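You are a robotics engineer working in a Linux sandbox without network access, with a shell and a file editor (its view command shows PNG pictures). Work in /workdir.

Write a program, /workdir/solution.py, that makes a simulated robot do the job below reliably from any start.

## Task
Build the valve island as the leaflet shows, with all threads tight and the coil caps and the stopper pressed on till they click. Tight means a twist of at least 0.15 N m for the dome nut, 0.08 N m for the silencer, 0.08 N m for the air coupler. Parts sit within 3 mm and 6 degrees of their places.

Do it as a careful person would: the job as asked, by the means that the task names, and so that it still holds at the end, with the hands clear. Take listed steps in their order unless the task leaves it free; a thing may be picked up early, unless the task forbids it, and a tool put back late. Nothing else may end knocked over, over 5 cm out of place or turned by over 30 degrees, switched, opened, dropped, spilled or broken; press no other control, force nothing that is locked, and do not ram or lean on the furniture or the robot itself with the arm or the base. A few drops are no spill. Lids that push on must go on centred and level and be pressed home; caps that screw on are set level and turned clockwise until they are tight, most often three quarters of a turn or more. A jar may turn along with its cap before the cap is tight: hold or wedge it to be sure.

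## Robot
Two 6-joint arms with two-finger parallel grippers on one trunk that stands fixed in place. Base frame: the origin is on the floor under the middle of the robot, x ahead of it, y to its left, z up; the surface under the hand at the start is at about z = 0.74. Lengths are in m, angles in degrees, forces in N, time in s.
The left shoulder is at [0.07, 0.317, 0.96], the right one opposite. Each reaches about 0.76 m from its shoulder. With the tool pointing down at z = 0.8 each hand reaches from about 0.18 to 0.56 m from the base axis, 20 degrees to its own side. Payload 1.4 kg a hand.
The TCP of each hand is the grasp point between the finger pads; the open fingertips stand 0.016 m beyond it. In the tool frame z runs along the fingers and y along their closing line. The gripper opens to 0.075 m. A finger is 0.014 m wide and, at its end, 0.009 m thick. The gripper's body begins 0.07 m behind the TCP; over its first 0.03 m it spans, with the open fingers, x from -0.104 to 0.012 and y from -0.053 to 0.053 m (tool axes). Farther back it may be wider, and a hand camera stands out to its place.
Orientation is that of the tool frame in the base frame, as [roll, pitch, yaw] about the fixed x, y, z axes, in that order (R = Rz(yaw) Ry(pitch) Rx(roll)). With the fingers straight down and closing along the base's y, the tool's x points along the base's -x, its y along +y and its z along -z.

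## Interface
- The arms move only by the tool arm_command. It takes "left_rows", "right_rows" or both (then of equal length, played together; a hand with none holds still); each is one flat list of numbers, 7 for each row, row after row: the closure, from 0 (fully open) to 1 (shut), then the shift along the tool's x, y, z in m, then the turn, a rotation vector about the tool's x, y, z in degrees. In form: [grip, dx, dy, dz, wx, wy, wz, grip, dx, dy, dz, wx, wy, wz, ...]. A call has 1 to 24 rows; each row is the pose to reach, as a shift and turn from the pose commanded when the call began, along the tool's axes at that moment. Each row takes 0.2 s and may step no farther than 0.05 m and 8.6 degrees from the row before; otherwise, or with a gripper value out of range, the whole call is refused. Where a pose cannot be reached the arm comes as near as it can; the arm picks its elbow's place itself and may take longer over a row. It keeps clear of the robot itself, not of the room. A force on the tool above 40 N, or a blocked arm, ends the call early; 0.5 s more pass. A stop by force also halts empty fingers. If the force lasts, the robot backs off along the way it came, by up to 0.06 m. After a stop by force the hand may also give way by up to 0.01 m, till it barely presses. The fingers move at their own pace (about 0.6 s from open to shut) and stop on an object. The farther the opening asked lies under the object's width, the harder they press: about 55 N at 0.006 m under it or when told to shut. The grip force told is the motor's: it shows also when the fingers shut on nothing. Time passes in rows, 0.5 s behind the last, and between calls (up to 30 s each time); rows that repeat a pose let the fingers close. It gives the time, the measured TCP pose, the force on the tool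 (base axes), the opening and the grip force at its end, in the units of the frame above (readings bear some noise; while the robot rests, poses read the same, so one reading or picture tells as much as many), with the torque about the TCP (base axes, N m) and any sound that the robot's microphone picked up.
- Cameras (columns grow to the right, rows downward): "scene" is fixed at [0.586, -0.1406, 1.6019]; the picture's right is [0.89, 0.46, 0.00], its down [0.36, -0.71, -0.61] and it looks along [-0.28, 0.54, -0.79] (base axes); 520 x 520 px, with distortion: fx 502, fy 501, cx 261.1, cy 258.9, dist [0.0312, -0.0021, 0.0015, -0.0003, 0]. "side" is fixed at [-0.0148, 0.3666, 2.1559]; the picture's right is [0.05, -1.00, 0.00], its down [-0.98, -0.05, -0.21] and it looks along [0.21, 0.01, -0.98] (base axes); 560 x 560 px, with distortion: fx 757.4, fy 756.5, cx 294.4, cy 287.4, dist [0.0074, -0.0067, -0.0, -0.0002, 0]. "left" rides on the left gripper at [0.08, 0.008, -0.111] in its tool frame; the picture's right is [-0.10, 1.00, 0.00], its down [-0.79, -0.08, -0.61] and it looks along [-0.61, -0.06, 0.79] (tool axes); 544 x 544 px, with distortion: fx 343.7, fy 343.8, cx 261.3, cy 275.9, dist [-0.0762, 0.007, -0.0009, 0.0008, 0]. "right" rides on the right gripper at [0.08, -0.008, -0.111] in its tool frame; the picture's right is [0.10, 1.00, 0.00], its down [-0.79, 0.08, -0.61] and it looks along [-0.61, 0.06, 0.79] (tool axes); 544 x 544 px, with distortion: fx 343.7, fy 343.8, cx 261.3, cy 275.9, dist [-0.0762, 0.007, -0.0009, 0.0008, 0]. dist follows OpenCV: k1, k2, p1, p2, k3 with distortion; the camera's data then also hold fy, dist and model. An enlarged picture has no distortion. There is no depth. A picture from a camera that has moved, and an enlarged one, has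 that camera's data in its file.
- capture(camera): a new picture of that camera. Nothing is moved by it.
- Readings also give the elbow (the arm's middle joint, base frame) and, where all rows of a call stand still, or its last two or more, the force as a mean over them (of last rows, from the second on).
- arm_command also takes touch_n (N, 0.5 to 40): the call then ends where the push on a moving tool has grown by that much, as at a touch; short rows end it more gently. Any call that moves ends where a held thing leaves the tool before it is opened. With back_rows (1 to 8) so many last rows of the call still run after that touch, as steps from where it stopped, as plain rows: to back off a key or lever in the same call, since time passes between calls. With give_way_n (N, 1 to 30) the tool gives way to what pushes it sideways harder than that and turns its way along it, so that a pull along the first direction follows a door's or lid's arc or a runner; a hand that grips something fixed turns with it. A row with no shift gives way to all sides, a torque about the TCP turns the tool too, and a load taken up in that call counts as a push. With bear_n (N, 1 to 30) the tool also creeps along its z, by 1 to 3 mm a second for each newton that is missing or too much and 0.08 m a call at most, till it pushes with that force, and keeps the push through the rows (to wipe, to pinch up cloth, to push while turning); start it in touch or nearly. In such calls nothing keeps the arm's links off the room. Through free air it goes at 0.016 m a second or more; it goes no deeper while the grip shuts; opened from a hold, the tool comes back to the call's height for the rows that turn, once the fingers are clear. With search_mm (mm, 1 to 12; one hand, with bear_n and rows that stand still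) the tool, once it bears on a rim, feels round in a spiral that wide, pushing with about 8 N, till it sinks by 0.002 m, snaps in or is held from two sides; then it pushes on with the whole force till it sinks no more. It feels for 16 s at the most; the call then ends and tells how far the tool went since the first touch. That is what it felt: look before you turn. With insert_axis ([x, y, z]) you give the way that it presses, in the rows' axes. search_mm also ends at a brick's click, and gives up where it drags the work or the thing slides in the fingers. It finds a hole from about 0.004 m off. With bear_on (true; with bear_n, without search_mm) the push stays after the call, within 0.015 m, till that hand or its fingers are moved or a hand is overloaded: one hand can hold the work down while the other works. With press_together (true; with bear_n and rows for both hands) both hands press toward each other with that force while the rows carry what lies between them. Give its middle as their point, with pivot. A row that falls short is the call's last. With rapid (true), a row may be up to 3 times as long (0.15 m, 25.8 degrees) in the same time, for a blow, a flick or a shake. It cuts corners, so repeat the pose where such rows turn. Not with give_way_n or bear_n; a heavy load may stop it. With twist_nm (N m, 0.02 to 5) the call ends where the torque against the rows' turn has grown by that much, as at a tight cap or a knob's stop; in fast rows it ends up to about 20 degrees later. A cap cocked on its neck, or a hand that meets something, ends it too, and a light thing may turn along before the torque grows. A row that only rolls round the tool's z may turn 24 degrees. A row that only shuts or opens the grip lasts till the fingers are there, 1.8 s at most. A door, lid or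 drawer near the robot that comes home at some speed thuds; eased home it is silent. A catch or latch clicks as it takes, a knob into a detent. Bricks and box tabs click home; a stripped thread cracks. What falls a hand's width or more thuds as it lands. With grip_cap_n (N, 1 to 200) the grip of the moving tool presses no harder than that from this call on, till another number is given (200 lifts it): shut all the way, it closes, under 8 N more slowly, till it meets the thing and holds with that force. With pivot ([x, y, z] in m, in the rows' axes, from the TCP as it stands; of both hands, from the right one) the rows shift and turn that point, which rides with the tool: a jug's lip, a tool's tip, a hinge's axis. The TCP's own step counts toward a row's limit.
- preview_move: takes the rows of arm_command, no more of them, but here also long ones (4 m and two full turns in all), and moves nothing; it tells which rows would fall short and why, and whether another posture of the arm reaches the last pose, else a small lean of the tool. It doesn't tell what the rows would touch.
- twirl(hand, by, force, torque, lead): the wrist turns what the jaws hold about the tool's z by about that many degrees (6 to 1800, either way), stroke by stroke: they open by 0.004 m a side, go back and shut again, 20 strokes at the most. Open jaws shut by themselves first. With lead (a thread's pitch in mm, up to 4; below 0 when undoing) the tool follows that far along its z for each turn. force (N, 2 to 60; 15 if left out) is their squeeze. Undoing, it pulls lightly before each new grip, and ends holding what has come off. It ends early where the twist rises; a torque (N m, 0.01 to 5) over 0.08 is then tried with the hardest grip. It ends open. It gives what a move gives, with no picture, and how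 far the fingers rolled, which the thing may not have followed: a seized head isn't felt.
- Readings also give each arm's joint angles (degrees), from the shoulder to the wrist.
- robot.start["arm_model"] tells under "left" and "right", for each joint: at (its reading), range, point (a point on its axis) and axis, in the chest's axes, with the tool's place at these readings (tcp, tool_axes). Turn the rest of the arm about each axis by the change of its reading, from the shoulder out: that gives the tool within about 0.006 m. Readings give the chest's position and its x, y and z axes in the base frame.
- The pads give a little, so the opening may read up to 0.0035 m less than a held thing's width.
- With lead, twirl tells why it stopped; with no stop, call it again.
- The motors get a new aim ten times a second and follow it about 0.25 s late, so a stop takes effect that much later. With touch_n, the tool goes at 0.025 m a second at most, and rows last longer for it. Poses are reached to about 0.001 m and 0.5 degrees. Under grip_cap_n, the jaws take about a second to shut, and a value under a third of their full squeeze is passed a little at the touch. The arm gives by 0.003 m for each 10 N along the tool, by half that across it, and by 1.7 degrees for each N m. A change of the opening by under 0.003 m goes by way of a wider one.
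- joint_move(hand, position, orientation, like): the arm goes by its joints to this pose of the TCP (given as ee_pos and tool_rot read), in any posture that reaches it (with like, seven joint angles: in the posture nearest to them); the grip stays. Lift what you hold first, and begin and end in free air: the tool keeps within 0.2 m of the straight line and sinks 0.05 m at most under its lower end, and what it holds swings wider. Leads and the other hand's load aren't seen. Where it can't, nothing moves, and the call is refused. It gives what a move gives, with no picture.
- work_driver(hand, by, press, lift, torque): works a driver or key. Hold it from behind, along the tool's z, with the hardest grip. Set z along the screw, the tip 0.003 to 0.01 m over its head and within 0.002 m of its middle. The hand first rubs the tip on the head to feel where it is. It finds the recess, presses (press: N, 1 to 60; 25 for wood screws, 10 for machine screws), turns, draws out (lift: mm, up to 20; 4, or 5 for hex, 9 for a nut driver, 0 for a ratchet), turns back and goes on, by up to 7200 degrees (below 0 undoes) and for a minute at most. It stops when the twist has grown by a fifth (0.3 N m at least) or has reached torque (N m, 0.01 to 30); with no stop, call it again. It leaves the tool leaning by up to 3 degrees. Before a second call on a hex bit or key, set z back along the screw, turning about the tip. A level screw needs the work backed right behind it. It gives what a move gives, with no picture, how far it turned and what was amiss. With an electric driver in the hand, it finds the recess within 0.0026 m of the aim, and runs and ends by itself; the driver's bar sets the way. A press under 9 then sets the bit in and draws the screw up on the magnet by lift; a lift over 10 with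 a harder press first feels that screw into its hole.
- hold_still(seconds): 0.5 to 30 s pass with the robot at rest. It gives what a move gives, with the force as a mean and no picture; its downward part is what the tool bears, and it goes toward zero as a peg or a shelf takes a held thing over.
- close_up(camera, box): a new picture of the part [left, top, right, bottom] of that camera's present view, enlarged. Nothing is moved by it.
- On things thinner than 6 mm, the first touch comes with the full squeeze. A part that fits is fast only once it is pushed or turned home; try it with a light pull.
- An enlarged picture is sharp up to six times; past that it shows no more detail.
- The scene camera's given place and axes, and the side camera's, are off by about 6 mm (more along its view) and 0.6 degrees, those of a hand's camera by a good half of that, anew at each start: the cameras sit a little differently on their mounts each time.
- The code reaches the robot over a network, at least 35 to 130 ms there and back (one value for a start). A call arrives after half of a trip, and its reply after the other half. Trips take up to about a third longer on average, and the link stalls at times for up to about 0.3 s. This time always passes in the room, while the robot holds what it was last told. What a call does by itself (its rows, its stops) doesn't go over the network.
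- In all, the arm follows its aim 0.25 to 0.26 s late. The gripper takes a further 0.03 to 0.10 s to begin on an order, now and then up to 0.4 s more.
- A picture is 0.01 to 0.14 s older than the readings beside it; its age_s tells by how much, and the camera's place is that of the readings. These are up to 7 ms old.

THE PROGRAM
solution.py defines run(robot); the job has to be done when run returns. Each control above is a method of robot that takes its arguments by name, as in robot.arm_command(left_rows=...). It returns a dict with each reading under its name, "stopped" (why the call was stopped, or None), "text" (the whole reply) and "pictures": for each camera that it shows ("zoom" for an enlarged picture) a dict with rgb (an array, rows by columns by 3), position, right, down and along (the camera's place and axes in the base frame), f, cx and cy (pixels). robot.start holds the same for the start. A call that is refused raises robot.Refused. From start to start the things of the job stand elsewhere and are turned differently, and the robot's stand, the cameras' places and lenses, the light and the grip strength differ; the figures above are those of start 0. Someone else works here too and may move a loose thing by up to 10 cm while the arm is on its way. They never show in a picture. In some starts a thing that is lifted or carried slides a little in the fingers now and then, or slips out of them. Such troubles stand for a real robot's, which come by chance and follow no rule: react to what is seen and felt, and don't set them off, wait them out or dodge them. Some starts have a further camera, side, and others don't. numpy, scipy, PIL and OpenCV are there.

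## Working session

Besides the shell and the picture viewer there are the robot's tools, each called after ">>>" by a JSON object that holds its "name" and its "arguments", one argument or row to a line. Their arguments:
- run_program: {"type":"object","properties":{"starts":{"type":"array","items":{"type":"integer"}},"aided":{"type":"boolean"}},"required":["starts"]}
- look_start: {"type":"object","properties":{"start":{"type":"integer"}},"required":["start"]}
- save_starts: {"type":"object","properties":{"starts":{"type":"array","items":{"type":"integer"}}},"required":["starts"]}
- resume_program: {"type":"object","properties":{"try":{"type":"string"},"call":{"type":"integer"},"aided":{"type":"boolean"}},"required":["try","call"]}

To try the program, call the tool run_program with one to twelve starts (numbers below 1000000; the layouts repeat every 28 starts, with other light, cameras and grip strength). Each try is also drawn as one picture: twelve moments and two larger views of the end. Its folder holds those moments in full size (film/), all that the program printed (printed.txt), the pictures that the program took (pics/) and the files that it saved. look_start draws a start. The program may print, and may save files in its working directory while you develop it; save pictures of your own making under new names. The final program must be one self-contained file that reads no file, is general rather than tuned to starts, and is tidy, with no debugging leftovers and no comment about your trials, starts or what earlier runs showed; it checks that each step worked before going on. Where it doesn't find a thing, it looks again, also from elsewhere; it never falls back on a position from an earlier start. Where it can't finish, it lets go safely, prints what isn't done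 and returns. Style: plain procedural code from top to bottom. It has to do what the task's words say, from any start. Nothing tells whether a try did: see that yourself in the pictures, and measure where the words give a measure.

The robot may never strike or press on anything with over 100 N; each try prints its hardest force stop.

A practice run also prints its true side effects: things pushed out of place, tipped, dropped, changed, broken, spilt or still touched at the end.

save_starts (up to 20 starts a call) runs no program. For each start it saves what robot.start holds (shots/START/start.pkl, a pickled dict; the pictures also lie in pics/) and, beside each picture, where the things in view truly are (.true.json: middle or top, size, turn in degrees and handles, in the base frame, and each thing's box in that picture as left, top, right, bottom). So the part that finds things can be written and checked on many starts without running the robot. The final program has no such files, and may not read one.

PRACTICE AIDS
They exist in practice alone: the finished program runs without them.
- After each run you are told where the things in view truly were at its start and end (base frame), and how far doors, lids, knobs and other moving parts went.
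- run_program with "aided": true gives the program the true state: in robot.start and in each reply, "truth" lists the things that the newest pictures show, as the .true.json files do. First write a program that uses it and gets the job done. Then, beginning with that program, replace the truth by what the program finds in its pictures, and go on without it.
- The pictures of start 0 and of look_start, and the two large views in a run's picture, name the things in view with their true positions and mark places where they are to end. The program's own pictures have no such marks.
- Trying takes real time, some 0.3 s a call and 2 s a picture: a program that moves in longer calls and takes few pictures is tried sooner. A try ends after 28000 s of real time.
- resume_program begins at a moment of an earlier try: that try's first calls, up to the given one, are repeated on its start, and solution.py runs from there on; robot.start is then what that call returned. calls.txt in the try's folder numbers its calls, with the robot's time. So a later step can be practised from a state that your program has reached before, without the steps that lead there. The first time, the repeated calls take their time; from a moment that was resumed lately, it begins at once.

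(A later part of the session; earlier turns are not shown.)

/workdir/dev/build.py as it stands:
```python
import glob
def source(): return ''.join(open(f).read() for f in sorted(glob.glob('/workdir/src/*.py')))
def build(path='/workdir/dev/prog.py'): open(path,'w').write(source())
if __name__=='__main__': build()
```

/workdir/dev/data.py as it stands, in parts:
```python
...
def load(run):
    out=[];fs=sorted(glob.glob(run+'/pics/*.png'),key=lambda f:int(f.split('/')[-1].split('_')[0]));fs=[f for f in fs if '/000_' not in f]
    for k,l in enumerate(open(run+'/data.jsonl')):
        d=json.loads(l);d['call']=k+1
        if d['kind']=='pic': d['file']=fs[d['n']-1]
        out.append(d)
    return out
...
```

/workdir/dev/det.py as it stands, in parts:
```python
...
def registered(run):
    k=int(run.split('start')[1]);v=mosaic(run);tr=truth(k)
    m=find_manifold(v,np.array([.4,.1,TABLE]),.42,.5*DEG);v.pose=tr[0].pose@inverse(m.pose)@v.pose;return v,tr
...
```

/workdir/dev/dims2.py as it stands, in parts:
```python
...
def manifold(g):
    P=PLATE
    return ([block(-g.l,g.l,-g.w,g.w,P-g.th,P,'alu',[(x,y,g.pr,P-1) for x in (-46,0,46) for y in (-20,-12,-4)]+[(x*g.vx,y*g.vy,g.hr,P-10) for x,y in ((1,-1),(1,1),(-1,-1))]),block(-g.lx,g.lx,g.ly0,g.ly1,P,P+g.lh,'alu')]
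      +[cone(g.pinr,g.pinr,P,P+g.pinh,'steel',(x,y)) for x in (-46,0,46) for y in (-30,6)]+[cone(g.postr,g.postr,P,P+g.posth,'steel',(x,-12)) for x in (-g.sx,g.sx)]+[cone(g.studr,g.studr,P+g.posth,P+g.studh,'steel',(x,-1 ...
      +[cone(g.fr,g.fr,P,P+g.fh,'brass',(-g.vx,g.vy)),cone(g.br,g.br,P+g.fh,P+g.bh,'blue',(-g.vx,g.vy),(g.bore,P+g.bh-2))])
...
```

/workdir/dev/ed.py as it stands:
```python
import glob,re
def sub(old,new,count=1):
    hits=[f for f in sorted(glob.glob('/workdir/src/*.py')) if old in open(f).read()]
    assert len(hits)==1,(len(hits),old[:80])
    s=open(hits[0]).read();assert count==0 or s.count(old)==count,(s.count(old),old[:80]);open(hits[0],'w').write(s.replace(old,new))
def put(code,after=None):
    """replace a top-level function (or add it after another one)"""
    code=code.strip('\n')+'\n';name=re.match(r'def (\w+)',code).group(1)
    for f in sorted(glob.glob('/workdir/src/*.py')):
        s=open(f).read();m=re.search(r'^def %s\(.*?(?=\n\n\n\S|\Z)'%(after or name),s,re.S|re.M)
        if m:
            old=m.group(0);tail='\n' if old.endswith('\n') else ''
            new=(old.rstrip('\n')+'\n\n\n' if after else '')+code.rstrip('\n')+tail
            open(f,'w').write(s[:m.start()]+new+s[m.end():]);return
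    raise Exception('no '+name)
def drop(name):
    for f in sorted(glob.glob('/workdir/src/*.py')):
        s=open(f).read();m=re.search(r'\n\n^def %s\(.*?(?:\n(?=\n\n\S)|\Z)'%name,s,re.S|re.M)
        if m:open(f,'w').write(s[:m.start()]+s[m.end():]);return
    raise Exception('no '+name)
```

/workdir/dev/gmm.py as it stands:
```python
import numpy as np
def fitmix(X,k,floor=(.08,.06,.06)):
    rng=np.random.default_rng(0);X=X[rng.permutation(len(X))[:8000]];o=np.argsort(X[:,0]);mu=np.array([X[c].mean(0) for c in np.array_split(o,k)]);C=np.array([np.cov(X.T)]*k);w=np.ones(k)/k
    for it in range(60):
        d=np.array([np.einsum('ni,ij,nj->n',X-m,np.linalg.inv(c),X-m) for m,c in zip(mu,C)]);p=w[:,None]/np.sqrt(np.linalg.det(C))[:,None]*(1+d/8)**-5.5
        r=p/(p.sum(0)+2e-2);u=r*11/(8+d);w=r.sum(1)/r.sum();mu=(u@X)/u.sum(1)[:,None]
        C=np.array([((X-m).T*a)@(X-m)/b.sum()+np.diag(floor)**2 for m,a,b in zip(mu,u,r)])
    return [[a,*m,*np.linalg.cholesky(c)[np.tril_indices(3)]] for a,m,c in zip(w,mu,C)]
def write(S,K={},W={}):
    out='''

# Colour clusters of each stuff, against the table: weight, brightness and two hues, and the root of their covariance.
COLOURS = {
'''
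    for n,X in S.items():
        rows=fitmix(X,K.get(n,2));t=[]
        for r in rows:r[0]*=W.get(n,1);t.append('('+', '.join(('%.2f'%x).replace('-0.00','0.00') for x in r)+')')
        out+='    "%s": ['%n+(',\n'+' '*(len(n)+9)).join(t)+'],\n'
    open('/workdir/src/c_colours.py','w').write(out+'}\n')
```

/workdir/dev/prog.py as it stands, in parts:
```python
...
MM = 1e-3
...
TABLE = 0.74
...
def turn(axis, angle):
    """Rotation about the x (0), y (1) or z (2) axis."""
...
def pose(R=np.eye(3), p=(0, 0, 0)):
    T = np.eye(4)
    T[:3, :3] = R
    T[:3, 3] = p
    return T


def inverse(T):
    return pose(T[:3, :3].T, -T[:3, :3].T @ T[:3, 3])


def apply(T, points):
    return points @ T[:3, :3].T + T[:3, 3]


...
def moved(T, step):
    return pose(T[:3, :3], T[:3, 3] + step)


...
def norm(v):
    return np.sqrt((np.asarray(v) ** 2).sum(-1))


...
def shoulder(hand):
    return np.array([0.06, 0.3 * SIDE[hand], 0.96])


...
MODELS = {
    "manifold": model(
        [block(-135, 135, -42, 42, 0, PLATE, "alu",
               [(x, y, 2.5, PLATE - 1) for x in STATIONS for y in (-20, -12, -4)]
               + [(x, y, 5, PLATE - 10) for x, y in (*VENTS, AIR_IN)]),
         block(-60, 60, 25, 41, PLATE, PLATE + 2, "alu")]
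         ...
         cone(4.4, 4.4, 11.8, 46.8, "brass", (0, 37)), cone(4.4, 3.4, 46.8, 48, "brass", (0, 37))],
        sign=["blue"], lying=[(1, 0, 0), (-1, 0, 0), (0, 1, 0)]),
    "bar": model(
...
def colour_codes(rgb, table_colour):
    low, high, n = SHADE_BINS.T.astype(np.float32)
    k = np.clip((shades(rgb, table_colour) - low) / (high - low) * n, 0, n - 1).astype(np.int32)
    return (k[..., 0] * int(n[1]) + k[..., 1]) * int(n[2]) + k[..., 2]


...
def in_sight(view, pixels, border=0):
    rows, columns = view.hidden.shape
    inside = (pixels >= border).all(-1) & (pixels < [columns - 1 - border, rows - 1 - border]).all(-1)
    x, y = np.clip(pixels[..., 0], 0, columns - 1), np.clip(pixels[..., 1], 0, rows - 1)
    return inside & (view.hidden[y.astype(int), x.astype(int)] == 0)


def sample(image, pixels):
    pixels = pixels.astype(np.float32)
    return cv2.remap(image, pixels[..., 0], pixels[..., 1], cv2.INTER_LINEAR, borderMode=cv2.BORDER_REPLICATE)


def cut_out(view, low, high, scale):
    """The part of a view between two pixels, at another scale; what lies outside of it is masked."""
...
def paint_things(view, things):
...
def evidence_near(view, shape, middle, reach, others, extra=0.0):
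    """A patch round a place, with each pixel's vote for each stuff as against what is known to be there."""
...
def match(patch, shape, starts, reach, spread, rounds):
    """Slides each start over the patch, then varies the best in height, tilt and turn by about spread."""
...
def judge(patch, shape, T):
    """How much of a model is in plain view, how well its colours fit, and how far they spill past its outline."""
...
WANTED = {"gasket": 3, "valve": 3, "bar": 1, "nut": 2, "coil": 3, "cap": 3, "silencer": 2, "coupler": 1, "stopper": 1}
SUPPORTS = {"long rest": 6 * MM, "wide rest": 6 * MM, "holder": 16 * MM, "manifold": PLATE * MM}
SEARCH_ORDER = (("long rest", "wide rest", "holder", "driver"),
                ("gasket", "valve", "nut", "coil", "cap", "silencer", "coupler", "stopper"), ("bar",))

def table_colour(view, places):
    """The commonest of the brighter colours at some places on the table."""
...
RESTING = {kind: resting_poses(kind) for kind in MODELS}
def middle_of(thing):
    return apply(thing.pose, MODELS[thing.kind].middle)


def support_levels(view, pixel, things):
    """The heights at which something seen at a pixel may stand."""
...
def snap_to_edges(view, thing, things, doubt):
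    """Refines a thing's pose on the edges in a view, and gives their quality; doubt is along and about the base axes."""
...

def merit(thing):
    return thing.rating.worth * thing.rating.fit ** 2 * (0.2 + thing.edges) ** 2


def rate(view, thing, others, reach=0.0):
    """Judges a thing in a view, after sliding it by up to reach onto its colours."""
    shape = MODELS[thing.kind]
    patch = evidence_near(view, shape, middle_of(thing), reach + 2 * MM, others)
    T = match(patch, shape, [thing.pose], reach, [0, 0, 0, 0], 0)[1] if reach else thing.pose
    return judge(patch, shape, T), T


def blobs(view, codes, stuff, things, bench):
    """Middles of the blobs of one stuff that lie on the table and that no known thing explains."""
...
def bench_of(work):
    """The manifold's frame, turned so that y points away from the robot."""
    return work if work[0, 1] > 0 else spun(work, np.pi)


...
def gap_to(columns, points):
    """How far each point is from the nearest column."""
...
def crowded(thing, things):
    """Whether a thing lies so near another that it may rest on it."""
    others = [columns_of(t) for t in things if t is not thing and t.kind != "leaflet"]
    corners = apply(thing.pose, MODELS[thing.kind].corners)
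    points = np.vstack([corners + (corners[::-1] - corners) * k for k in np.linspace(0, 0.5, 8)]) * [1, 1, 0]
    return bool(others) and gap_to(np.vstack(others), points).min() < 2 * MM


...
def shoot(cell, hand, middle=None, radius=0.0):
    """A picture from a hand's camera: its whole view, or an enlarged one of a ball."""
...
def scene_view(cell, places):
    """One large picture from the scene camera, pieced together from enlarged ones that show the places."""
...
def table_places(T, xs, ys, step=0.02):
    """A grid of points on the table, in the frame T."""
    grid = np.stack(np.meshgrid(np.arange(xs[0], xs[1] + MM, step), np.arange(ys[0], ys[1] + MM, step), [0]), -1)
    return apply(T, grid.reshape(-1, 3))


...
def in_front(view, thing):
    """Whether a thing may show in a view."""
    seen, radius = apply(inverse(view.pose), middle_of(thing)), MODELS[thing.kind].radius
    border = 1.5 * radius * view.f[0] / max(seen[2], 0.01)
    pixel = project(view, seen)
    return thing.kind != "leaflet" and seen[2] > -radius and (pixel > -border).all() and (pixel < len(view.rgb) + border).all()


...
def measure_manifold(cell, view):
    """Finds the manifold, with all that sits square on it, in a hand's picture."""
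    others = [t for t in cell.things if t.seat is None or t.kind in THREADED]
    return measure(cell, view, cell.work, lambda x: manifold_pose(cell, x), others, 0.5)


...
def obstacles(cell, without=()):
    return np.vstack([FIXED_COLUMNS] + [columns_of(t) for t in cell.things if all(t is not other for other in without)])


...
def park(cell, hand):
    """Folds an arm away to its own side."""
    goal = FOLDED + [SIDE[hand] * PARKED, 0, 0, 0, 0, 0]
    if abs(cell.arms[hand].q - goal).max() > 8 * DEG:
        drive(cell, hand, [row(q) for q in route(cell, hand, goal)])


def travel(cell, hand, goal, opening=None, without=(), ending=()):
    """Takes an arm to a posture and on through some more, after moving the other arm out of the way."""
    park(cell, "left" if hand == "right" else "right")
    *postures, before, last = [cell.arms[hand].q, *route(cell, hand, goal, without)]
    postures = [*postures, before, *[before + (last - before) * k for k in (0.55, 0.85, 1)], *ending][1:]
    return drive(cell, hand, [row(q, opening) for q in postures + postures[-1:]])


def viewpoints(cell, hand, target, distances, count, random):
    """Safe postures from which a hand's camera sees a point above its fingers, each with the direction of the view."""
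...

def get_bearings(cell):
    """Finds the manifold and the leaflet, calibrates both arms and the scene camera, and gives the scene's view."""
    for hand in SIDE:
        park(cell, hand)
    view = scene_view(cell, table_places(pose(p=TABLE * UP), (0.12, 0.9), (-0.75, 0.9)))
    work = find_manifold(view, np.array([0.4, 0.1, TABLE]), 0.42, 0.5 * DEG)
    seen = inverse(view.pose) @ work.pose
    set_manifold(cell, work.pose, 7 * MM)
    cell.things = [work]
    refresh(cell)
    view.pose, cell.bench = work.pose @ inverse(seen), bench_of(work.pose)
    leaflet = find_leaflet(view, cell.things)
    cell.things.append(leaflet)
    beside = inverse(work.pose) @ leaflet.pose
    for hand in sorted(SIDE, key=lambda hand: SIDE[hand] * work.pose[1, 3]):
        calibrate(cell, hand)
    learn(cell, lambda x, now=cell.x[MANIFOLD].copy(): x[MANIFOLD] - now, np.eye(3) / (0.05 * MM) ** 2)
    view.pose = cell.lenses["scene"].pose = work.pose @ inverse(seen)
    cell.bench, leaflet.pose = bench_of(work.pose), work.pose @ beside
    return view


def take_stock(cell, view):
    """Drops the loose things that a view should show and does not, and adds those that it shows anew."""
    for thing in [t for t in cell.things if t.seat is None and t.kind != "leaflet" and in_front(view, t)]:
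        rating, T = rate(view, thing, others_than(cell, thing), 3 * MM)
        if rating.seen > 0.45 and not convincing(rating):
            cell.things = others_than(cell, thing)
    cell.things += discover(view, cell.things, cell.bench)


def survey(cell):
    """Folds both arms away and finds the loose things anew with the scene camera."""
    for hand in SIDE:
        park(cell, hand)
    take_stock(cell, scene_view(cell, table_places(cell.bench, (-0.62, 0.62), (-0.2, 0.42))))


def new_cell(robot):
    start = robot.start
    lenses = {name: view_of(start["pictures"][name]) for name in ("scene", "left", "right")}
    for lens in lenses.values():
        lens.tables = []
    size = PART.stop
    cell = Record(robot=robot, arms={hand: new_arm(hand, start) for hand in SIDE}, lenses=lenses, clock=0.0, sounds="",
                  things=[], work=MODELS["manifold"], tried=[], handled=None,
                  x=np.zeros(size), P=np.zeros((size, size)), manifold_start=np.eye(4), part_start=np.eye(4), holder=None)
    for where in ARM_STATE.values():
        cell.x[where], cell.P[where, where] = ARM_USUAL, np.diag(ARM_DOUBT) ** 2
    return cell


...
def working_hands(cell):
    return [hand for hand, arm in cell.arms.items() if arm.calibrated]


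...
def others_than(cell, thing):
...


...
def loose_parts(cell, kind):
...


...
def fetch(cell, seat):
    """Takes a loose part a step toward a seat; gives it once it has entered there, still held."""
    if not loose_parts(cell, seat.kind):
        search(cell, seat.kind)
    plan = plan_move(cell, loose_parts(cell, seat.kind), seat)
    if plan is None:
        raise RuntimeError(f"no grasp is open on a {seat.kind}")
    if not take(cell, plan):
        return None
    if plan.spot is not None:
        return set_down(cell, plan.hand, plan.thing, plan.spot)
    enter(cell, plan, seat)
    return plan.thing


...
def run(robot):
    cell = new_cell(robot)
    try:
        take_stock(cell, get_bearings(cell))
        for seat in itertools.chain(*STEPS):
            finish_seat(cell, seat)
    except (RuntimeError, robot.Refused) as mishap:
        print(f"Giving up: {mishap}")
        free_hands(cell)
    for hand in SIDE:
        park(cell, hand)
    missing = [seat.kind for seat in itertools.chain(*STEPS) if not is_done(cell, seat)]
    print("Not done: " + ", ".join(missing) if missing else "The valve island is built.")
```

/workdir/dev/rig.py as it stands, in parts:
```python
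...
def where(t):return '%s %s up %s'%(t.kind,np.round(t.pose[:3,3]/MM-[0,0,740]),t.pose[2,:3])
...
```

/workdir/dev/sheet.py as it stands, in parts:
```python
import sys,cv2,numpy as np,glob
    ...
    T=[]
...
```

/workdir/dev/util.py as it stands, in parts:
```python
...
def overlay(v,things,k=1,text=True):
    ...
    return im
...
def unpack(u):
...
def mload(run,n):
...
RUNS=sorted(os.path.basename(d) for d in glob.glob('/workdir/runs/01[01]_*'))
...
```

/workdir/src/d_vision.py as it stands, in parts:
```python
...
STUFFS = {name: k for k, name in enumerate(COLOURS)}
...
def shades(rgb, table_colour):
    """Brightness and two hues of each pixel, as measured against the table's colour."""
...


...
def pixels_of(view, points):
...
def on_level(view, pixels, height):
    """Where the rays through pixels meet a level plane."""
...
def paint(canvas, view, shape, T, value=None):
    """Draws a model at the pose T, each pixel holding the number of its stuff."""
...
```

View /workdir/pics/s.png

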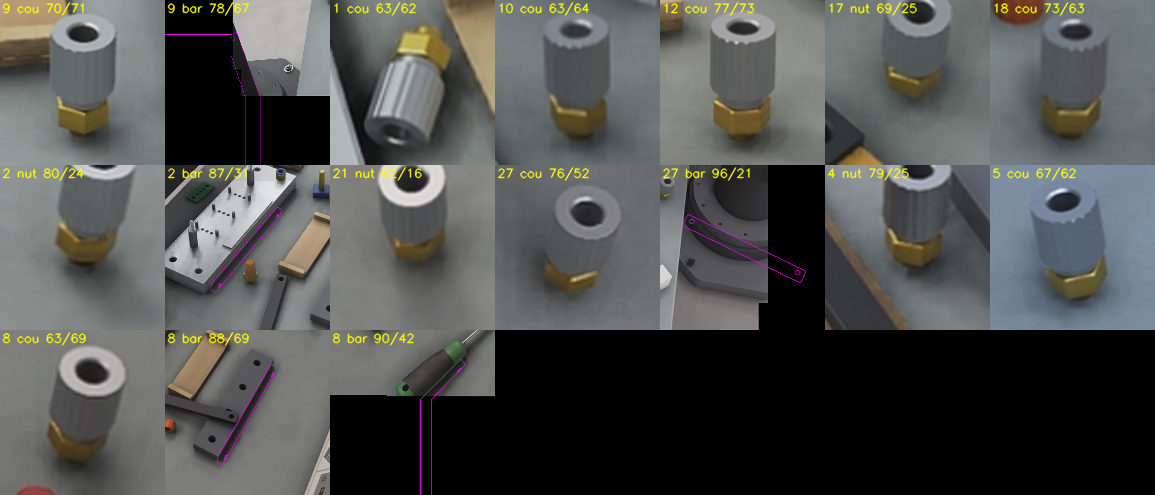

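```bash
cd /workdir; sed -n 1,40p src/d_vision.py; sed -n 305,350p src/d_vision.py; tail -12 dev/train.py | cut -c1-250; cat > dev/t.py <<'E'
from util import *
from det import registered
import gmm
S=[]
for run in RUNS:
    if run=='010_start16':continue
    v,tr=registered(run);th,_=pickle.load(open(f'/tmp/det_{run}.pkl','rb'))
    for t in th[2:]:
        if t.kind=='nut' and t.edges<.35:
            best=Record(edges=0)
            for d in(0,.004,.008):
                for yaw in(0,.35,.7):
                    p=on_level(v,pixels_of(v,middle_of(t)),TABLE+.009)[0];a=(p-v.pose[:3,3])*[1,1,0];p=p+a/norm(a)*d
                    c=Record(kind='coupler',pose=pose(turn(2,yaw),[*p[:2],TABLE]),seat=None);c.edges=snap_to_edges(v,c,[],[.003,.003,.001,.01,.01,.2]);best=max(best,c,key=lambda c:c.edges)
            t=best
        if t.kind=='coupler':
            c=paint(np.zeros(v.hidden.shape,np.uint8),v,MODELS[t.kind],t.pose);m=cv2.erode((c==STUFFS['steel']).astype(np.uint8),np.ones((3,3)))>0
            s=shades(v.rgb,v.table)[m];S.append(s);print(run,'%.2f'%t.edges,np.percentile(s[:,0],[5,50,95]),s[:,1:].mean(0),s[:,1:].std(0))
np.save('/tmp/knurl.npy',np.vstack(S))
E
OMP_NUM_THREADS=1 python dev/t.py
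```

```text
# ---------------------------------------------------------------- pictures

STUFFS = {name: k for k, name in enumerate(COLOURS)}
SHADE_BINS = np.array([[-2.8, 1.2, 32], [-2.0, 3.6, 56], [-3.0, 3.6, 56]])
CHROMA_KNEE = 0.12


def colour_table():
    """For each stuff and each binned colour: how well it fits, from 0 to 1 for the stuff that fits best."""
    axes = [low + (np.arange(n) + 0.5) * (high - low) / n for low, high, n in SHADE_BINS]
    colours = np.stack(np.meshgrid(*axes, indexing="ij"), -1).reshape(-1, 3)
    density = np.zeros((len(COLOURS), len(colours)), np.float32)
    for k, clusters in enumerate(COLOURS.values()):
        for weight, *numbers in clusters:
            root = np.zeros((3, 3))
            root[np.tril_indices(3)] = numbers[3:]
            offset = (colours - numbers[:3]) @ np.linalg.inv(root).T
            density[k] += weight / np.diag(root).prod() * (1 + (offset ** 2).sum(1) / 8) ** -5.5
    return density / np.maximum(density.max(0), 1e-3)


FITS = colour_table()
LOG_FITS = np.log(FITS + 0.03)


def shades(rgb, table_colour):
    """Brightness and two hues of each pixel, as measured against the table's colour."""
    u = np.log((np.asarray(rgb, np.float32) / np.float32(table_colour)) + 0.06) - np.float32(np.log(1.06))
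    return np.stack([u.mean(-1), np.arcsinh((u[..., 0] - u[..., 1]) / CHROMA_KNEE),
                     np.arcsinh((u[..., 1] - u[..., 2]) / CHROMA_KNEE)], -1)


def colour_codes(rgb, table_colour):
    low, high, n = SHADE_BINS.T.astype(np.float32)
    k = np.clip((shades(rgb, table_colour) - low) / (high - low) * n, 0, n - 1).astype(np.int32)
    return (k[..., 0] * int(n[1]) + k[..., 1]) * int(n[2]) + k[..., 2]




def find_steps(view, edges, reach):
    """Looks across each edge for steps in colour, and rates them by their strength and by the stuff inside."""
    offsets = np.arange(-reach - 3, reach + 3.01, 0.5)
    line = edges.pixels[:, None] + offsets[None, :, None] * edges.across[:, None]
    along = np.c_[edges.across[:, 1], -edges.across[:, 0]][:, None]
    image = view.rgb.astype(np.float32)
    colours = sum(sample(image, line + k * along) for k in (-1, 0, 1)) / 3
    change = colours[:, 8:-4] - colours[:, 4:-8]
    strength = norm(change) / (colours[:, 6:-6].mean(2) * 0.25 + 0.2 * np.mean(view.table))
    strength *= ~edges.hole[:, None] | (change.sum(2) < 0)
    before, here, after = strength[:, :-2], strength[:, 1:-1], strength[:, 2:]
    fine = np.clip(0.5 * (before - after) / np.minimum(before - 2 * here + after, -1e-6), -0.5, 0.5)
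    fits = np.sqrt(FITS[edges.stuff[:, None], colour_codes(colours, view.table)])
    inside, outside = fits[:, 2:-12], fits[:, 12:-2]
    likely = (0.2 + 0.8 * inside) * np.where(edges.same[:, None], 1, 1 - 0.6 * outside)
    edges.at = offsets[7:-7] + fine / 2
    edges.score = ((here > before) & (here >= after)) * here ** 2 / (here ** 2 + 0.09) * np.sqrt(np.minimum(here, 2) / 2) * likely
    return edges


def fit_edges(view, T, solids, others, prior, start, blur, count=None):
    """Moves a model (pose T in the camera's frame) onto the picture's edges, held by a prior about start.

    Gives the pose, the information and pull of the edges there, and the share of edges that were found.
    """
    for blurs in ([blur] * 3 + [blur * 0.7] * 3, np.geomspace(max(blur * 0.6, 1), 1, 6), [1, 0.8, 0.8, 0.8]):
        edges = visible_edges(view, T, solids, others, count)
        if edges is None:
            return None
        find_steps(view, edges, int(2.5 * blurs[0]) + 1)
        misfit = lambda x: ((project(view, apply(T @ shift(x), edges.points)) - edges.pixels) * edges.across).sum(1)
        x, home = np.zeros(6), unshift(inverse(T) @ start)
        J = slope(misfit, x)
        for sigma in blurs:
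            gaps = edges.at - misfit(x)[:, None]
            votes = edges.score * np.exp(-0.5 * (gaps / sigma) ** 2)
            total = votes.sum(1)
            gap, found = (votes * gaps).sum(1) / (total + 1e-9), total / (total + 0.1)
            weight = found * np.where(edges.hole, 2, 1) / sigma ** 2 / 4
            H, pull = J.T @ (J * weight[:, None]), J.T @ (weight * gap)
            step = np.linalg.solve(H + prior, pull + prior @ (home - x))
            x += step
        T = T @ shift(x)
    return Record(pose=T, H=H, pull=pull - H @ step, quality=np.average(found, weights=0.05 + (edges.hole | ~edges.same)), support=found.sum(), edges=edges)
            t.good=False
            if in_front(u,t) and in_sight(u,pixels_of(u,middle_of(t))):
                t.pose=rate(u,t,[o for o in T if o is not t],.005)[1];t.good=snap_to_edges(u,t,[o for o in T if o is not t],[.003,.003,.002,.02,.02,.05])>.5
        gather(S,u,T,bench,40,False)
    return {k:np.vstack(s) for k,s in S.items()}
if __name__=='__main__':
    from multiprocessing import Pool
    cv2.setNumThreads(1)
    R=Pool(2).map(one,[r for r in RUNS if r!='010_start16'],1);S={n:np.vstack([r[n] for r in R if n in r]) for n in STUFFS}
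    pickle.dump(S,open('/workdir/dev/col1.pkl','wb'))
    for n,s in S.items():print(n,len(s),np.percentile(s,[5,50,95],axis=0).T.round(2).tolist())
    gmm.write(S,dict(table=3,alu=3,steel=3,brass=3,black=3,green=3,red=1,floor=1,rubber=1,lime=1,copper=2,blue=2),dict(table=2.5))
010_start9 0.72 [-0.54 -0.36  0.14] [ 0.06 -0.16] [0.16 0.26]
011_start1 0.63 [-0.88 -0.1   0.25] [ 0.19 -0.15] [0.17 0.22]
011_start10 0.64 [-0.45 -0.39  0.09] [ 0.2  -0.09] [0.16 0.33]
011_start12 0.73 [-0.54 -0.46  0.07] [ 0.06 -0.17] [0.15 0.23]
011_start17 0.66 [-0.38 -0.32  0.18] [ 0.1  -0.15] [0.22 0.39]
011_start18 0.64 [-0.47 -0.37 -0.04] [ 0.19 -0.16] [0.25 0.29]
011_start2 0.71 [-0.44 -0.35  0.36] [ 0.04 -0.1 ] [0.15 0.2 ]
011_start21 0.75 [-0.56 -0.44  0.44] [ 0.1  -0.04] [0.22 0.31]
011_start27 0.52 [-0.51 -0.39 -0.01] [ 0.11 -0.15] [0.23 0.47]
011_start4 0.65 [-0.79 -0.59  0.17] [ 0.19 -0.08] [0.24 0.39]
011_start5 0.62 [-0.34 -0.28  0.03] [ 0.   -0.18] [0.22 0.3 ]
011_start8 0.69 [-0.55 -0.4   0.45] [ 0.21 -0.07] [0.19 0.33]
```

```bash
cd /workdir; cat > dev/mkset.py <<'E'
# data set: registered scene mosaics and hand views with the things really there
from util import *
from det import registered
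def pack(v):
    u=Record(**vars(v));u.rgb=cv2.imencode('.jpg',v.rgb,[1,98,cv2.IMWRITE_JPEG_SAMPLING_FACTOR,cv2.IMWRITE_JPEG_SAMPLING_FACTOR_444])[1];u.hidden=cv2.imencode('.png',v.hidden)[1];return u
def one(run):
    v,tr=registered(run);th,_=pickle.load(open(f'/tmp/det_{run}.pkl','rb'));bench=bench_of(tr[0].pose);real=th[:2]
    for t in th[2:]:
        if t.kind=='nut' and t.edges<.35:
            best=Record(edges=0)
            for d in(0,.004,.008):
                for yaw in(0,.35,.7):
                    p=on_level(v,pixels_of(v,middle_of(t)),TABLE+.009)[0];a=(p-v.pose[:3,3])*[1,1,0];p=p+a/norm(a)*d
                    c=Record(kind='coupler',pose=pose(turn(2,yaw),[*p[:2],TABLE]),seat=None);c.edges=snap_to_edges(v,c,[],[.003,.003,.001,.01,.01,.2]);best=max(best,c,key=lambda c:c.edges)
            t=best
        if t.kind=='bar' and t.true is None and sum(u.kind=='bar' for u in th)>1:continue
        real.append(t)
    for u in tr[1:]:
        if not any(t.kind==u.kind and norm(middle_of(t)-u.centre)<.015 for t in real):real.append(u)
    views=[pack(v)]
    for f in sorted(glob.glob(f'/workdir/runs/{run}/m/*manifold.jpg')):
        d=mload(run,int(f.split('/')[-1][:3]));u=d.view;cell=d.cell
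        if run.startswith('010') or not cell.arms[u.hand].calibrated:continue
        cell.work=MODELS['manifold'];fit=measure_manifold(cell,u)
        if fit is None or fit.quality<.6:continue
        u.pose=tr[0].pose@inverse(fit.pose);c=table_colour(u,table_places(bench,(-.4,.4),(-.09,.25),.01));u.table=u.table if c is None or abs(np.diff(np.log(c/u.table))).max()>.012 else c
        views.append(pack(u))
    pickle.dump(dict(views=views,real=[Record(kind=t.kind,pose=t.pose,seat=getattr(t,'seat',None)) for t in real],bench=bench),open(f'/workdir/dev/set/{run[4:]}.pkl','wb'));return run,len(views),len(real)
if __name__=='__main__':
    from multiprocessing import Pool
    cv2.setNumThreads(1);os.makedirs('/workdir/dev/set',exist_ok=True)
    print(Pool(2).map(one,[r for r in RUNS if r!='010_start16'],1))
E
OMP_NUM_THREADS=1 python dev/mkset.py
cat > dev/e3.py <<'E'
import sys;sys.path.insert(0,'/workdir/dev')
from ed import *
put('''
def explain_blob(view, kind, stuff, pixel, things):
    """The best pose of one kind of thing for a blob of one of its stuffs, with its rating, or None."""
    shape = MODELS[kind]
    marks = [s for s in shape.solids if s.stuff == stuff]
    anchor = np.average([s.middle for s in marks], 0, [s.radius ** 2 for s in marks])
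    reach = 7 * MM + 0.35 * max(s.radius for s in marks)
    middle = on_level(view, pixel, TABLE + anchor[2])[0]
    patch = evidence_near(view, shape, middle, reach, things, norm(anchor - shape.middle) + 6 * MM)
    found = []
    for level in [TABLE] if kind in SUPPORTS else support_levels(view, pixel, things):
        for k, group in enumerate(RESTING[kind]):
            at = on_level(view, pixel, level + apply(group[0], anchor)[2])[0]
            score, T = match(patch, shape, [moved(T, at - apply(T, anchor)) for T in group], reach, [0, 0, 0, 0], 0)
            found.append(Record(score=score, pose=T, odds=(0.93 if k else 1) * (1 if level == TABLE else 0.98)))
    found.sort(key=lambda guess: -guess.score * guess.odds)
    results = []
    for guess in [g for g in found[:2] if g.score > 0.75 * found[0].score > 0 or kind == "coupler"]:
        T = match(patch, shape, [guess.pose], 2 * MM, [0, 0, 0, 6 * MM / shape.radius], 14)[1]
        rating = judge(patch, shape, T)
        if rating.fit < 0.4 or rating.spill > 0.5:
            continue
        trials = [(T, [2 * MM, 2 * MM, 0.3 * MM, 0.005, 0.005, 3 * MM / shape.radius], guess.odds)]
        if kind in WANTED and crowded(Record(kind=kind, pose=T), things):
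            leaning = match(patch, shape, [T], 2 * MM, [6 * MM, *[min(8 * MM / shape.radius, 0.2)] * 3], 60)[1]
            trials.append((leaning, np.r_[2 * MM, 2 * MM, 3 * MM, [min(5 * MM / shape.radius, 0.15)] * 3], 0.85 * guess.odds))
        for T, doubt, odds in trials:
            thing = Record(kind=kind, pose=T, seat=None)
            thing.edges = snap_to_edges(view, thing, things, doubt)
            thing.rating = judge(patch, shape, thing.pose)
            results.append((merit(thing) * odds, thing))
    return max(results, key=lambda result: result[0])[1] if results else None
''')
put('''
def convincing(rating, edges=0.5):
    """Whether the colours and the edges together bear a thing out."""
    return rating.seen > 0.3 and rating.spill < 0.3 and edges > 0.28 and rating.fit + 0.7 * (edges - 0.5) > 0.62 + 0.15 * (1 - rating.seen)
''')
put('''
def merit(thing):
    return max(thing.rating.worth, 300) * thing.rating.fit ** 2 * thing.edges ** 2
''')
put('''
def discover(view, things, bench):
    """New things that a view shows, besides the known ones."""
    codes = colour_codes(cv2.blur(view.rgb, (3, 3)), view.table)
    new = []
    for kinds in SEARCH_ORDER:
        guesses = []
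        for stuff in sorted({MODELS[kind].sign[0] for kind in kinds}):
            for pixel in blobs(view, codes, stuff, things + new, bench):
                guesses += [explain_blob(view, kind, stuff, pixel, things + new) for kind in kinds if stuff in MODELS[kind].sign]
        for guess in sorted((g for g in guesses if g and convincing(g.rating, g.edges)), key=lambda g: -merit(g)):
            guess.rating = rate(view, guess, things + new)[0]
            if convincing(guess.rating, guess.edges):
                new.append(guess)
    return new
''')
sub('sign=["blue"], lying=[(1, 0, 0), (-1','sign=["blue", "brass"], lying=[(1, 0, 0), (-1')
E
python dev/e3.py
cat > dev/det2.py <<'E'
from util import *
def one(f):
    d=Record(**pickle.load(open(f,'rb')));name=f.split('start')[1][:-4];out=[];rows=[]
    for i,v in enumerate(d.views):
        v=unpack(v)
        for known in ([d.real[:2]] if i==0 else [d.real[:2],d.real]):
            new=discover(v,list(known),d.bench);mode='scene' if i==0 else 'hand' if len(known)==2 else 'again'
            for t in new:
                o=[u for u in d.real if u.kind==t.kind and norm(middle_of(u)-middle_of(t))<(.012 if t.kind in WANTED else .03)]
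                ok=bool(o) and abs(o[0].pose[2,2]-t.pose[2,2])<.3 and mode!='again'
                rows.append((name,i,mode,t.kind,ok,t.rating.fit,t.edges,t.rating.seen,t.rating.worth,t.pose,bool(o)))
            if mode!='again':
                for u in d.real[2:]:
                    if not any(u.kind==t.kind and norm(middle_of(u)-middle_of(t))<(.012 if t.kind in WANTED else .03) for t in new) and in_sight(v,pixels_of(v,middle_of(u)),10):
                        r=rate(v,u,[x for x in d.real if x is not u],.004)[0]
                        if r.seen>.6:rows.append((name,i,mode,u.kind,None,r.fit,0,r.seen,r.worth,u.pose,True))
    return rows
if __name__=='__main__':
    from multiprocessing import Pool
    cv2.setNumThreads(1);R=sum(Pool(2).map(one,sorted(glob.glob('/workdir/dev/set/*.pkl')),1),[]);pickle.dump(R,open('/tmp/det2.pkl','wb'))
    for mode in('scene','hand','again'):
        for kind in MODELS:
            r=[x for x in R if x[2]==mode and x[3]==kind]
            if not r:continue
            ok=[x for x in r if x[4]];bad=[x for x in r if x[4] is False];miss=[x for x in r if x[4] is None]
            print(mode,kind,len(ok),('minq %s'%np.round(np.percentile([x[6] for x in ok],[0,10]),2)) if ok else '','FALSE %d '%len(bad)*bool(bad),' '.join('%s.%d:%d/%d/%d%s'%(x[0],x[1],x[5]*100,x[6]*100,x[7]*100,'~'*x[10]) for x in bad[:6]),'MISS %d '%len(miss)*bool(miss),' '.join('%s.%d:%d'%(x[0],x[1],x[5]*100) for x in miss[:6]))
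E
time OMP_NUM_THREADS=1 python dev/det2.py
```

```text
[('010_start9', 1, 25), ('011_start0', 4, 24), ('011_start1', 6, 25), ('011_start10', 1, 26), ('011_start12', 1, 26), ('011_start17', 7, 25), ('011_start18', 1, 26), ('011_start2', 7, 25), ('011_start21', 4, 26), ('011_start27', 4, 25), ('011_start4', 1, 25), ('011_start5', 6, 26), ('011_start8', 1, 25)]
scene gasket 37 minq [0.5 0.8]   MISS 1  10.0:85
scene valve 39 minq [0.63 0.78]    
scene bar 14 minq [0.46 0.55] FALSE 1  12.0:84/56/97 MISS 2  12.0:82 21.0:84
scene nut 23 minq [0.42 0.57]    
scene coil 38 minq [0.47 0.63]    
scene cap 35 minq [0.56 0.64]    
scene silencer 26 minq [0.62 0.65]    
scene coupler 12 minq [0.53 0.62] FALSE 1  0.0:56/66/100  
scene stopper 12 minq [0.72 0.73]    
scene long rest 11 minq [0.46 0.49]    
scene wide rest 13 minq [0.57 0.65]    
scene holder 13 minq [0.49 0.5 ]    
scene driver 11 minq [0.33 0.41]   MISS 1  2.0:79
hand gasket 35 minq [0.36 0.63] FALSE 6  0.1:87/39/100 0.2:87/40/100 1.3:98/47/33 1.4:74/50/37 17.5:84/45/100 17.5:87/52/40 MISS 4  0.1:88 0.2:88 17.2:52 17.5:67
hand valve 29 minq [0.48 0.58]    
hand bar 8 minq [0.54 0.64] FALSE 18  0.1:83/73/88 0.2:86/77/98 0.3:89/72/73 1.1:86/59/66 1.3:69/58/42 1.5:69/86/36 MISS 5  17.2:80 17.6:93 2.4:84 27.3:75 5.1:93
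hand nut 20 minq [0.39 0.44] FALSE 16  0.1:94/49/31 0.3:91/46/100 1.2:97/45/99 1.3:94/46/66 1.4:88/40/100 1.4:86/29/83 MISS 1  17.5:74
hand coil 25 minq [0.46 0.48]   MISS 6  0.3:71 1.2:71 17.4:67 17.5:70 17.6:74 2.4:90
hand cap 35 minq [0.44 0.59]   MISS 3  17.3:58 17.5:11 17.6:21
hand silencer 26 minq [0.36 0.5 ]   MISS 3  1.4:62 1.5:59 21.2:42
hand coupler 5 minq [0.49 0.49] FALSE 1  0.2:63/52/100 MISS 10  1.1:70 1.3:70 1.4:66 1.5:64 17.4:66 17.5:63
hand stopper 10 minq [0.65 0.69] FALSE 1  27.3:98/67/100 MISS 1  27.3:89
hand long rest 26 minq [0.46 0.47]   MISS 1  17.6:88
hand wide rest 11 minq [0.4  0.44]    
hand holder 19 minq [0.33 0.41]   MISS 1  17.1:84
hand driver 0    MISS 3  1.3:59 17.6:66 5.5:73
again gasket 0  FALSE 3  1.3:91/28/45 17.3:90/63/37~ 17.5:86/66/58  
again bar 0  FALSE 9  1.1:85/57/60 1.3:69/58/42 1.5:69/86/36 17.1:85/57/41 17.6:88/69/37 2.2:73/67/32  
again nut 0  FALSE 2  0.1:94/49/31 0.3:90/44/100  
again coupler 0  FALSE 1  0.2:63/50/98  
again long rest 0  FALSE 3  0.1:91/70/52 0.2:88/44/53 0.3:98/40/38  
real	1m25.695s
user	2m47.564s
sys	0m0.708s
```

```bash
cd /workdir; cat > dev/show2.py <<'E'
from util import *
R=pickle.load(open('/tmp/det2.pkl','rb'));ims=[]
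for a in sys.argv[1:]:
    mode,kind,what,n=a.split(',')
    for x in [x for x in R if x[2]==mode and x[3]==kind and x[4] is {'F':False,'M':None}[what]][:int(n)]:
        v=unpack(pickle.load(open(f'/workdir/dev/set/start{x[0]}.pkl','rb'))['views'][x[1]]);t=Record(kind=kind,pose=x[9]);p=middle_of(t);r=max(int((MODELS[kind].radius*1.3+.012)*v.f[0]/norm(p-v.pose[:3,3])),20)
        c=pixels_of(v,p);u=cut_out(v,c-r,c+r,82/r);im=cv2.resize(overlay(u,[t],text=False),(164,164));cv2.putText(im,'%s.%d %s%s %d/%d'%(x[0],x[1],what,kind[:3],x[5]*100,x[6]*100),(2,12),0,.4,(0,255,255),1,cv2.LINE_AA);ims.append(im)
ims+=[ims[0]*0]*(-len(ims)%8);cv2.imwrite('/workdir/pics/s.png',np.vstack([np.hstack(ims[i:i+8]) for i in range(0,len(ims),8)]))
E
OMP_NUM_THREADS=1 python dev/show2.py scene,bar,F,2 scene,bar,M,2 scene,gasket,M,1 hand,bar,F,10 hand,nut,F,7 hand,gasket,F,5 hand,coupler,M,5 hand,coil,M,4 hand,silencer,M,2 hand,stopper,F,1 "again,long rest,F,1" 
```

```text
(no output)
```

View /workdir/pics/s.png

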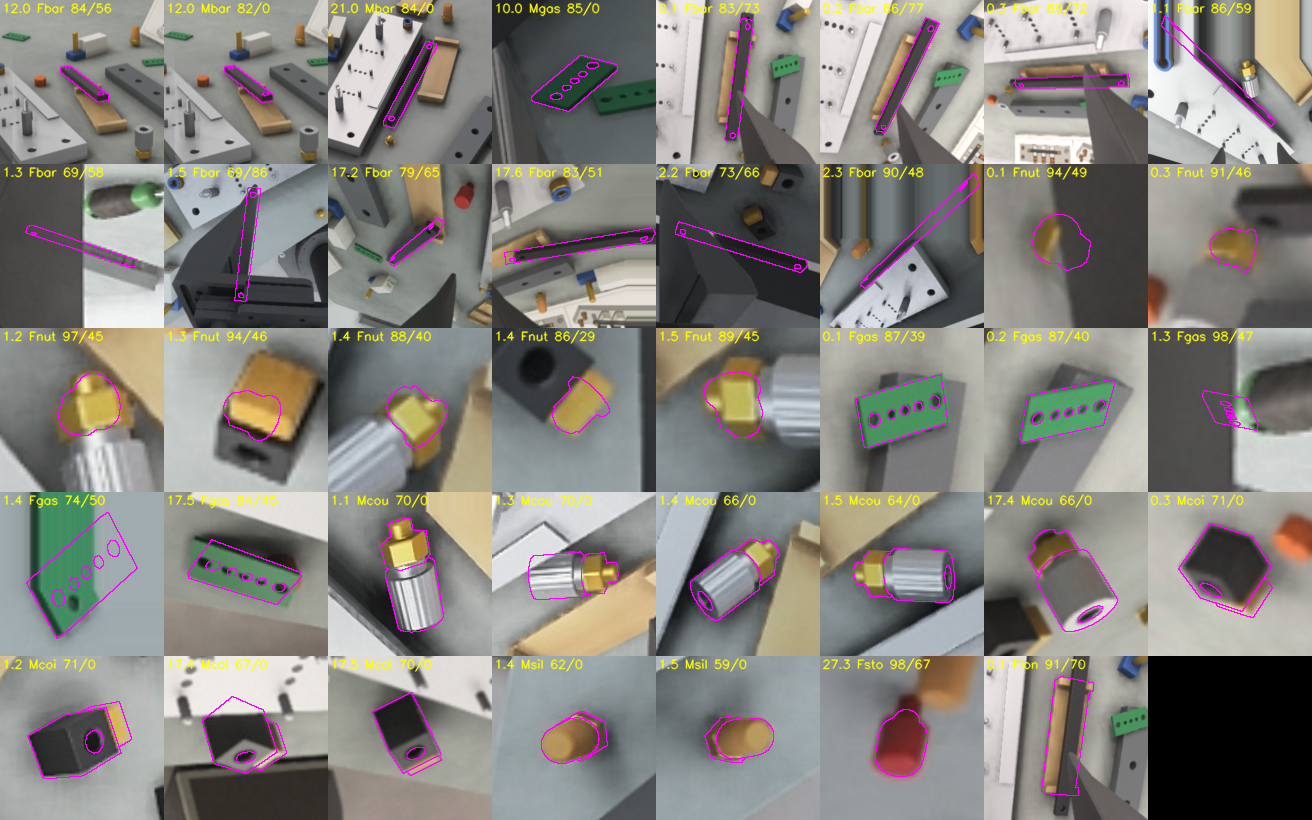

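```bash
cd /workdir; cat > dev/e4.py <<'E'
import sys;sys.path.insert(0,'/workdir/dev')
from ed import *
put('''
def merit(thing):
    return np.sqrt(max(thing.rating.worth, 400)) * thing.rating.fit * thing.edges ** 3
''')
put('''
def discover(view, things, bench):
    """New things that a view shows, besides the known ones; a blob that two like parts share takes two rounds."""
    codes = colour_codes(cv2.blur(view.rgb, (3, 3)), view.table)
    new = []
    for kinds in SEARCH_ORDER:
        guesses = []
        for stuff in sorted({MODELS[kind].sign[0] for kind in kinds}):
            for pixel in blobs(view, codes, stuff, things + new, bench):
                guesses += [explain_blob(view, kind, stuff, pixel, things + new) for kind in kinds if stuff in MODELS[kind].sign]
        for guess in sorted((g for g in guesses if g and convincing(g.rating, g.edges)), key=lambda g: -merit(g)):
            guess.rating = rate(view, guess, things + new)[0]
            if convincing(guess.rating, guess.edges) and guess.rating.seen > (0.55 if view.hand else 0.3):
                new.append(guess)
    return new
''')
sub('''                ("gasket", "valve", "nut", "coil", "cap", "silencer", "coupler", "stopper"), ("bar",))''','''                ("gasket", "valve", "nut", "coil", "cap", "silencer", "coupler", "stopper"), ("gasket", "cap", "bar"))''')
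put('''
def shortfall(cell, kind):
    """How many things of a kind are yet to be found."""
    return WANTED.get(kind, 1) - sum(thing.kind == kind for thing in cell.things)
''',after='get_bearings')
put('''
def take_stock(cell, view):
    """Drops the loose things that a view should show and does not, or that were in doubt, and adds those that it shows anew."""
    for thing in [t for t in cell.things if t.seat is None and t.kind != "leaflet" and in_front(view, t)]:
        rating = rate(view, thing, others_than(cell, thing), 4 * MM)[0]
        if rating.seen > 0.55 and (thing.edges < 0.48 or not convincing(rating, thing.edges) if thing.kind in WANTED else rating.fit < 0.45):
            cell.things = others_than(cell, thing)
    for thing in discover(view, cell.things, cell.bench):
        loose = any(t.kind == thing.kind and t.seat is None for t in cell.things)
        if shortfall(cell, thing.kind) > 0 or loose and thing.edges > 0.6 and thing.rating.seen > 0.8:
            cell.things.append(thing)
''')
put('''
def survey(cell):
    """Folds both arms away and finds the loose things anew with the scene camera; gives its view."""
    for hand in SIDE:
        park(cell, hand)
    view = scene_view(cell, table_places(cell.bench, (-0.62, 0.62), (-0.2, 0.42)))
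    take_stock(cell, view)
    return view
''')
put('''
def in_plain_view(cell, view, places):
    """Whether a view would show a small part at each of some places on the table."""
    pixels = pixels_of(view, places + 8 * MM * UP)
    covered = (paint_things(view, cell.things) | view.hidden).astype(np.float32)
    near = norm(places - view.pose[:3, 3]) < view.f[0] / 850
    return in_sight(view, pixels, 20) & (sample(covered, pixels) == 0) & near & ((places - view.pose[:3, 3]) @ view.pose[:3, 2] > 0)
''',after='survey')
drop('search')
put('''
def look_at(cell, target, distances):
    """Takes a hand to where its camera looks steeply down on a point, and gives its picture, or None."""
    for hand in sorted(working_hands(cell), key=lambda hand: norm(target - shoulder(hand))):
        q, rays = viewpoints(cell, hand, target, distances, 600, cell.random)
        if len(q):
            travel(cell, hand, q[(rays[:, 2] + 0.1 * norm(q - cell.arms[hand].q) + 0.15 * cell.random.random(len(q))).argmin()], FULL_OPENING)
            return shoot(cell, hand)
    return None
''',after='in_plain_view')
put('''
def search(cell, view, enough, looks):
    """Looks over the table with the hands' cameras, first where a scene view is blind or in doubt, till enough() holds."""
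    places = table_places(cell.bench, (-0.54, 0.54), (-0.14, 0.32))
    x, y, _ = apply(inverse(cell.bench), places).T
    need = np.exp(-np.maximum(abs(x) - 0.36, 0) / 0.08 - np.maximum(abs(y - 0.08) - 0.15, 0) / 0.06)
    need *= np.where(in_plain_view(cell, view, places) | (gap_to(obstacles(cell)[1:], places) < 0), 1, 4)
    doubted = [t for t in cell.things if t.kind in WANTED and t.seat is None and t.edges < 0.55]
    for thing in filter(None, doubted + [cell.handled]):
        need += 12 * np.exp(-norm((places - middle_of(thing))[:, :2]) / 0.04)
    near = norm(places[:, None] - places) < 0.09
    for attempt in range(looks):
        if enough():
            return
        k = (near @ need).argmax()
        view = look_at(cell, places[k], (0.22, 0.3))
        need[near[k]] *= 0.4
        if view is not None:
            take_stock(cell, view)
            need[in_plain_view(cell, view, places)] *= 0.25
''',after='look_at')
sub("tried=[], handled=None,","tried=[], handled=None, random=np.random.default_rng(0),")
sub('''        search(cell, seat.kind)
''','''        search(cell, survey(cell), lambda: loose_parts(cell, seat.kind), 20)
    if not loose_parts(cell, seat.kind):
        raise RuntimeError(f"no {seat.kind} is to be found")
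''')
sub('''        take_stock(cell, get_bearings(cell))
''','''        view = get_bearings(cell)
        take_stock(cell, view)
        search(cell, view, lambda: all(shortfall(cell, kind) <= 0 for kind in WANTED), 8)
''')
E
python dev/e4.py; sed -i 's/        v=unpack(v)$/        v=unpack(v);v.hand=None if i==0 else "left"/' dev/det2.py; OMP_NUM_THREADS=1 python dev/det2.py | grep -E "FALSE|MISS"
```

```text
scene bar 14 minq [0.51 0.55] FALSE 1  12.0:84/56/97 MISS 2  12.0:82 21.0:84
scene coupler 12 minq [0.53 0.62] FALSE 1  0.0:56/66/100  
scene driver 11 minq [0.33 0.41]   MISS 1  2.0:79
hand gasket 30 minq [0.36 0.62] FALSE 4  0.1:87/39/100 0.2:87/40/100 17.4:75/52/70 17.5:84/45/100 MISS 4  0.1:88 0.2:88 17.2:52 17.5:67
hand bar 6 minq [0.71 0.73] FALSE 10  0.1:83/73/88 0.2:86/77/98 0.3:89/72/73 1.1:86/59/66 17.2:79/65/87 17.6:83/51/92 MISS 4  17.2:80 17.6:93 27.3:75 5.1:93
hand nut 20 minq [0.39 0.44] FALSE 16  0.3:91/46/100 1.2:97/45/99 1.3:94/46/66 1.4:88/40/100 1.4:86/29/83 1.5:89/45/100 MISS 1  17.5:74
hand coil 20 minq [0.46 0.47]   MISS 6  0.3:71 1.2:71 17.4:67 17.5:70 17.6:74 2.4:90
hand cap 34 minq [0.36 0.55]   MISS 2  17.5:11 17.6:21
hand silencer 25 minq [0.36 0.5 ]   MISS 3  1.4:62 1.5:59 21.2:42
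hand coupler 6 minq [0.49 0.49] FALSE 1  0.2:63/52/100 MISS 9  1.1:70 1.3:70 1.4:66 1.5:64 17.4:66 2.1:67
hand long rest 23 minq [0.46 0.47]   MISS 1  17.6:88
hand holder 18 minq [0.33 0.41]   MISS 1  17.1:84
hand driver 0    MISS 3  1.3:59 17.6:66 5.5:73
again gasket 0  FALSE 1  17.5:86/66/58  
again bar 0  FALSE 2  1.1:85/57/60 2.4:88/47/95  
again nut 0  FALSE 1  0.3:90/44/100  
again coupler 0  FALSE 1  0.2:63/50/98  
```

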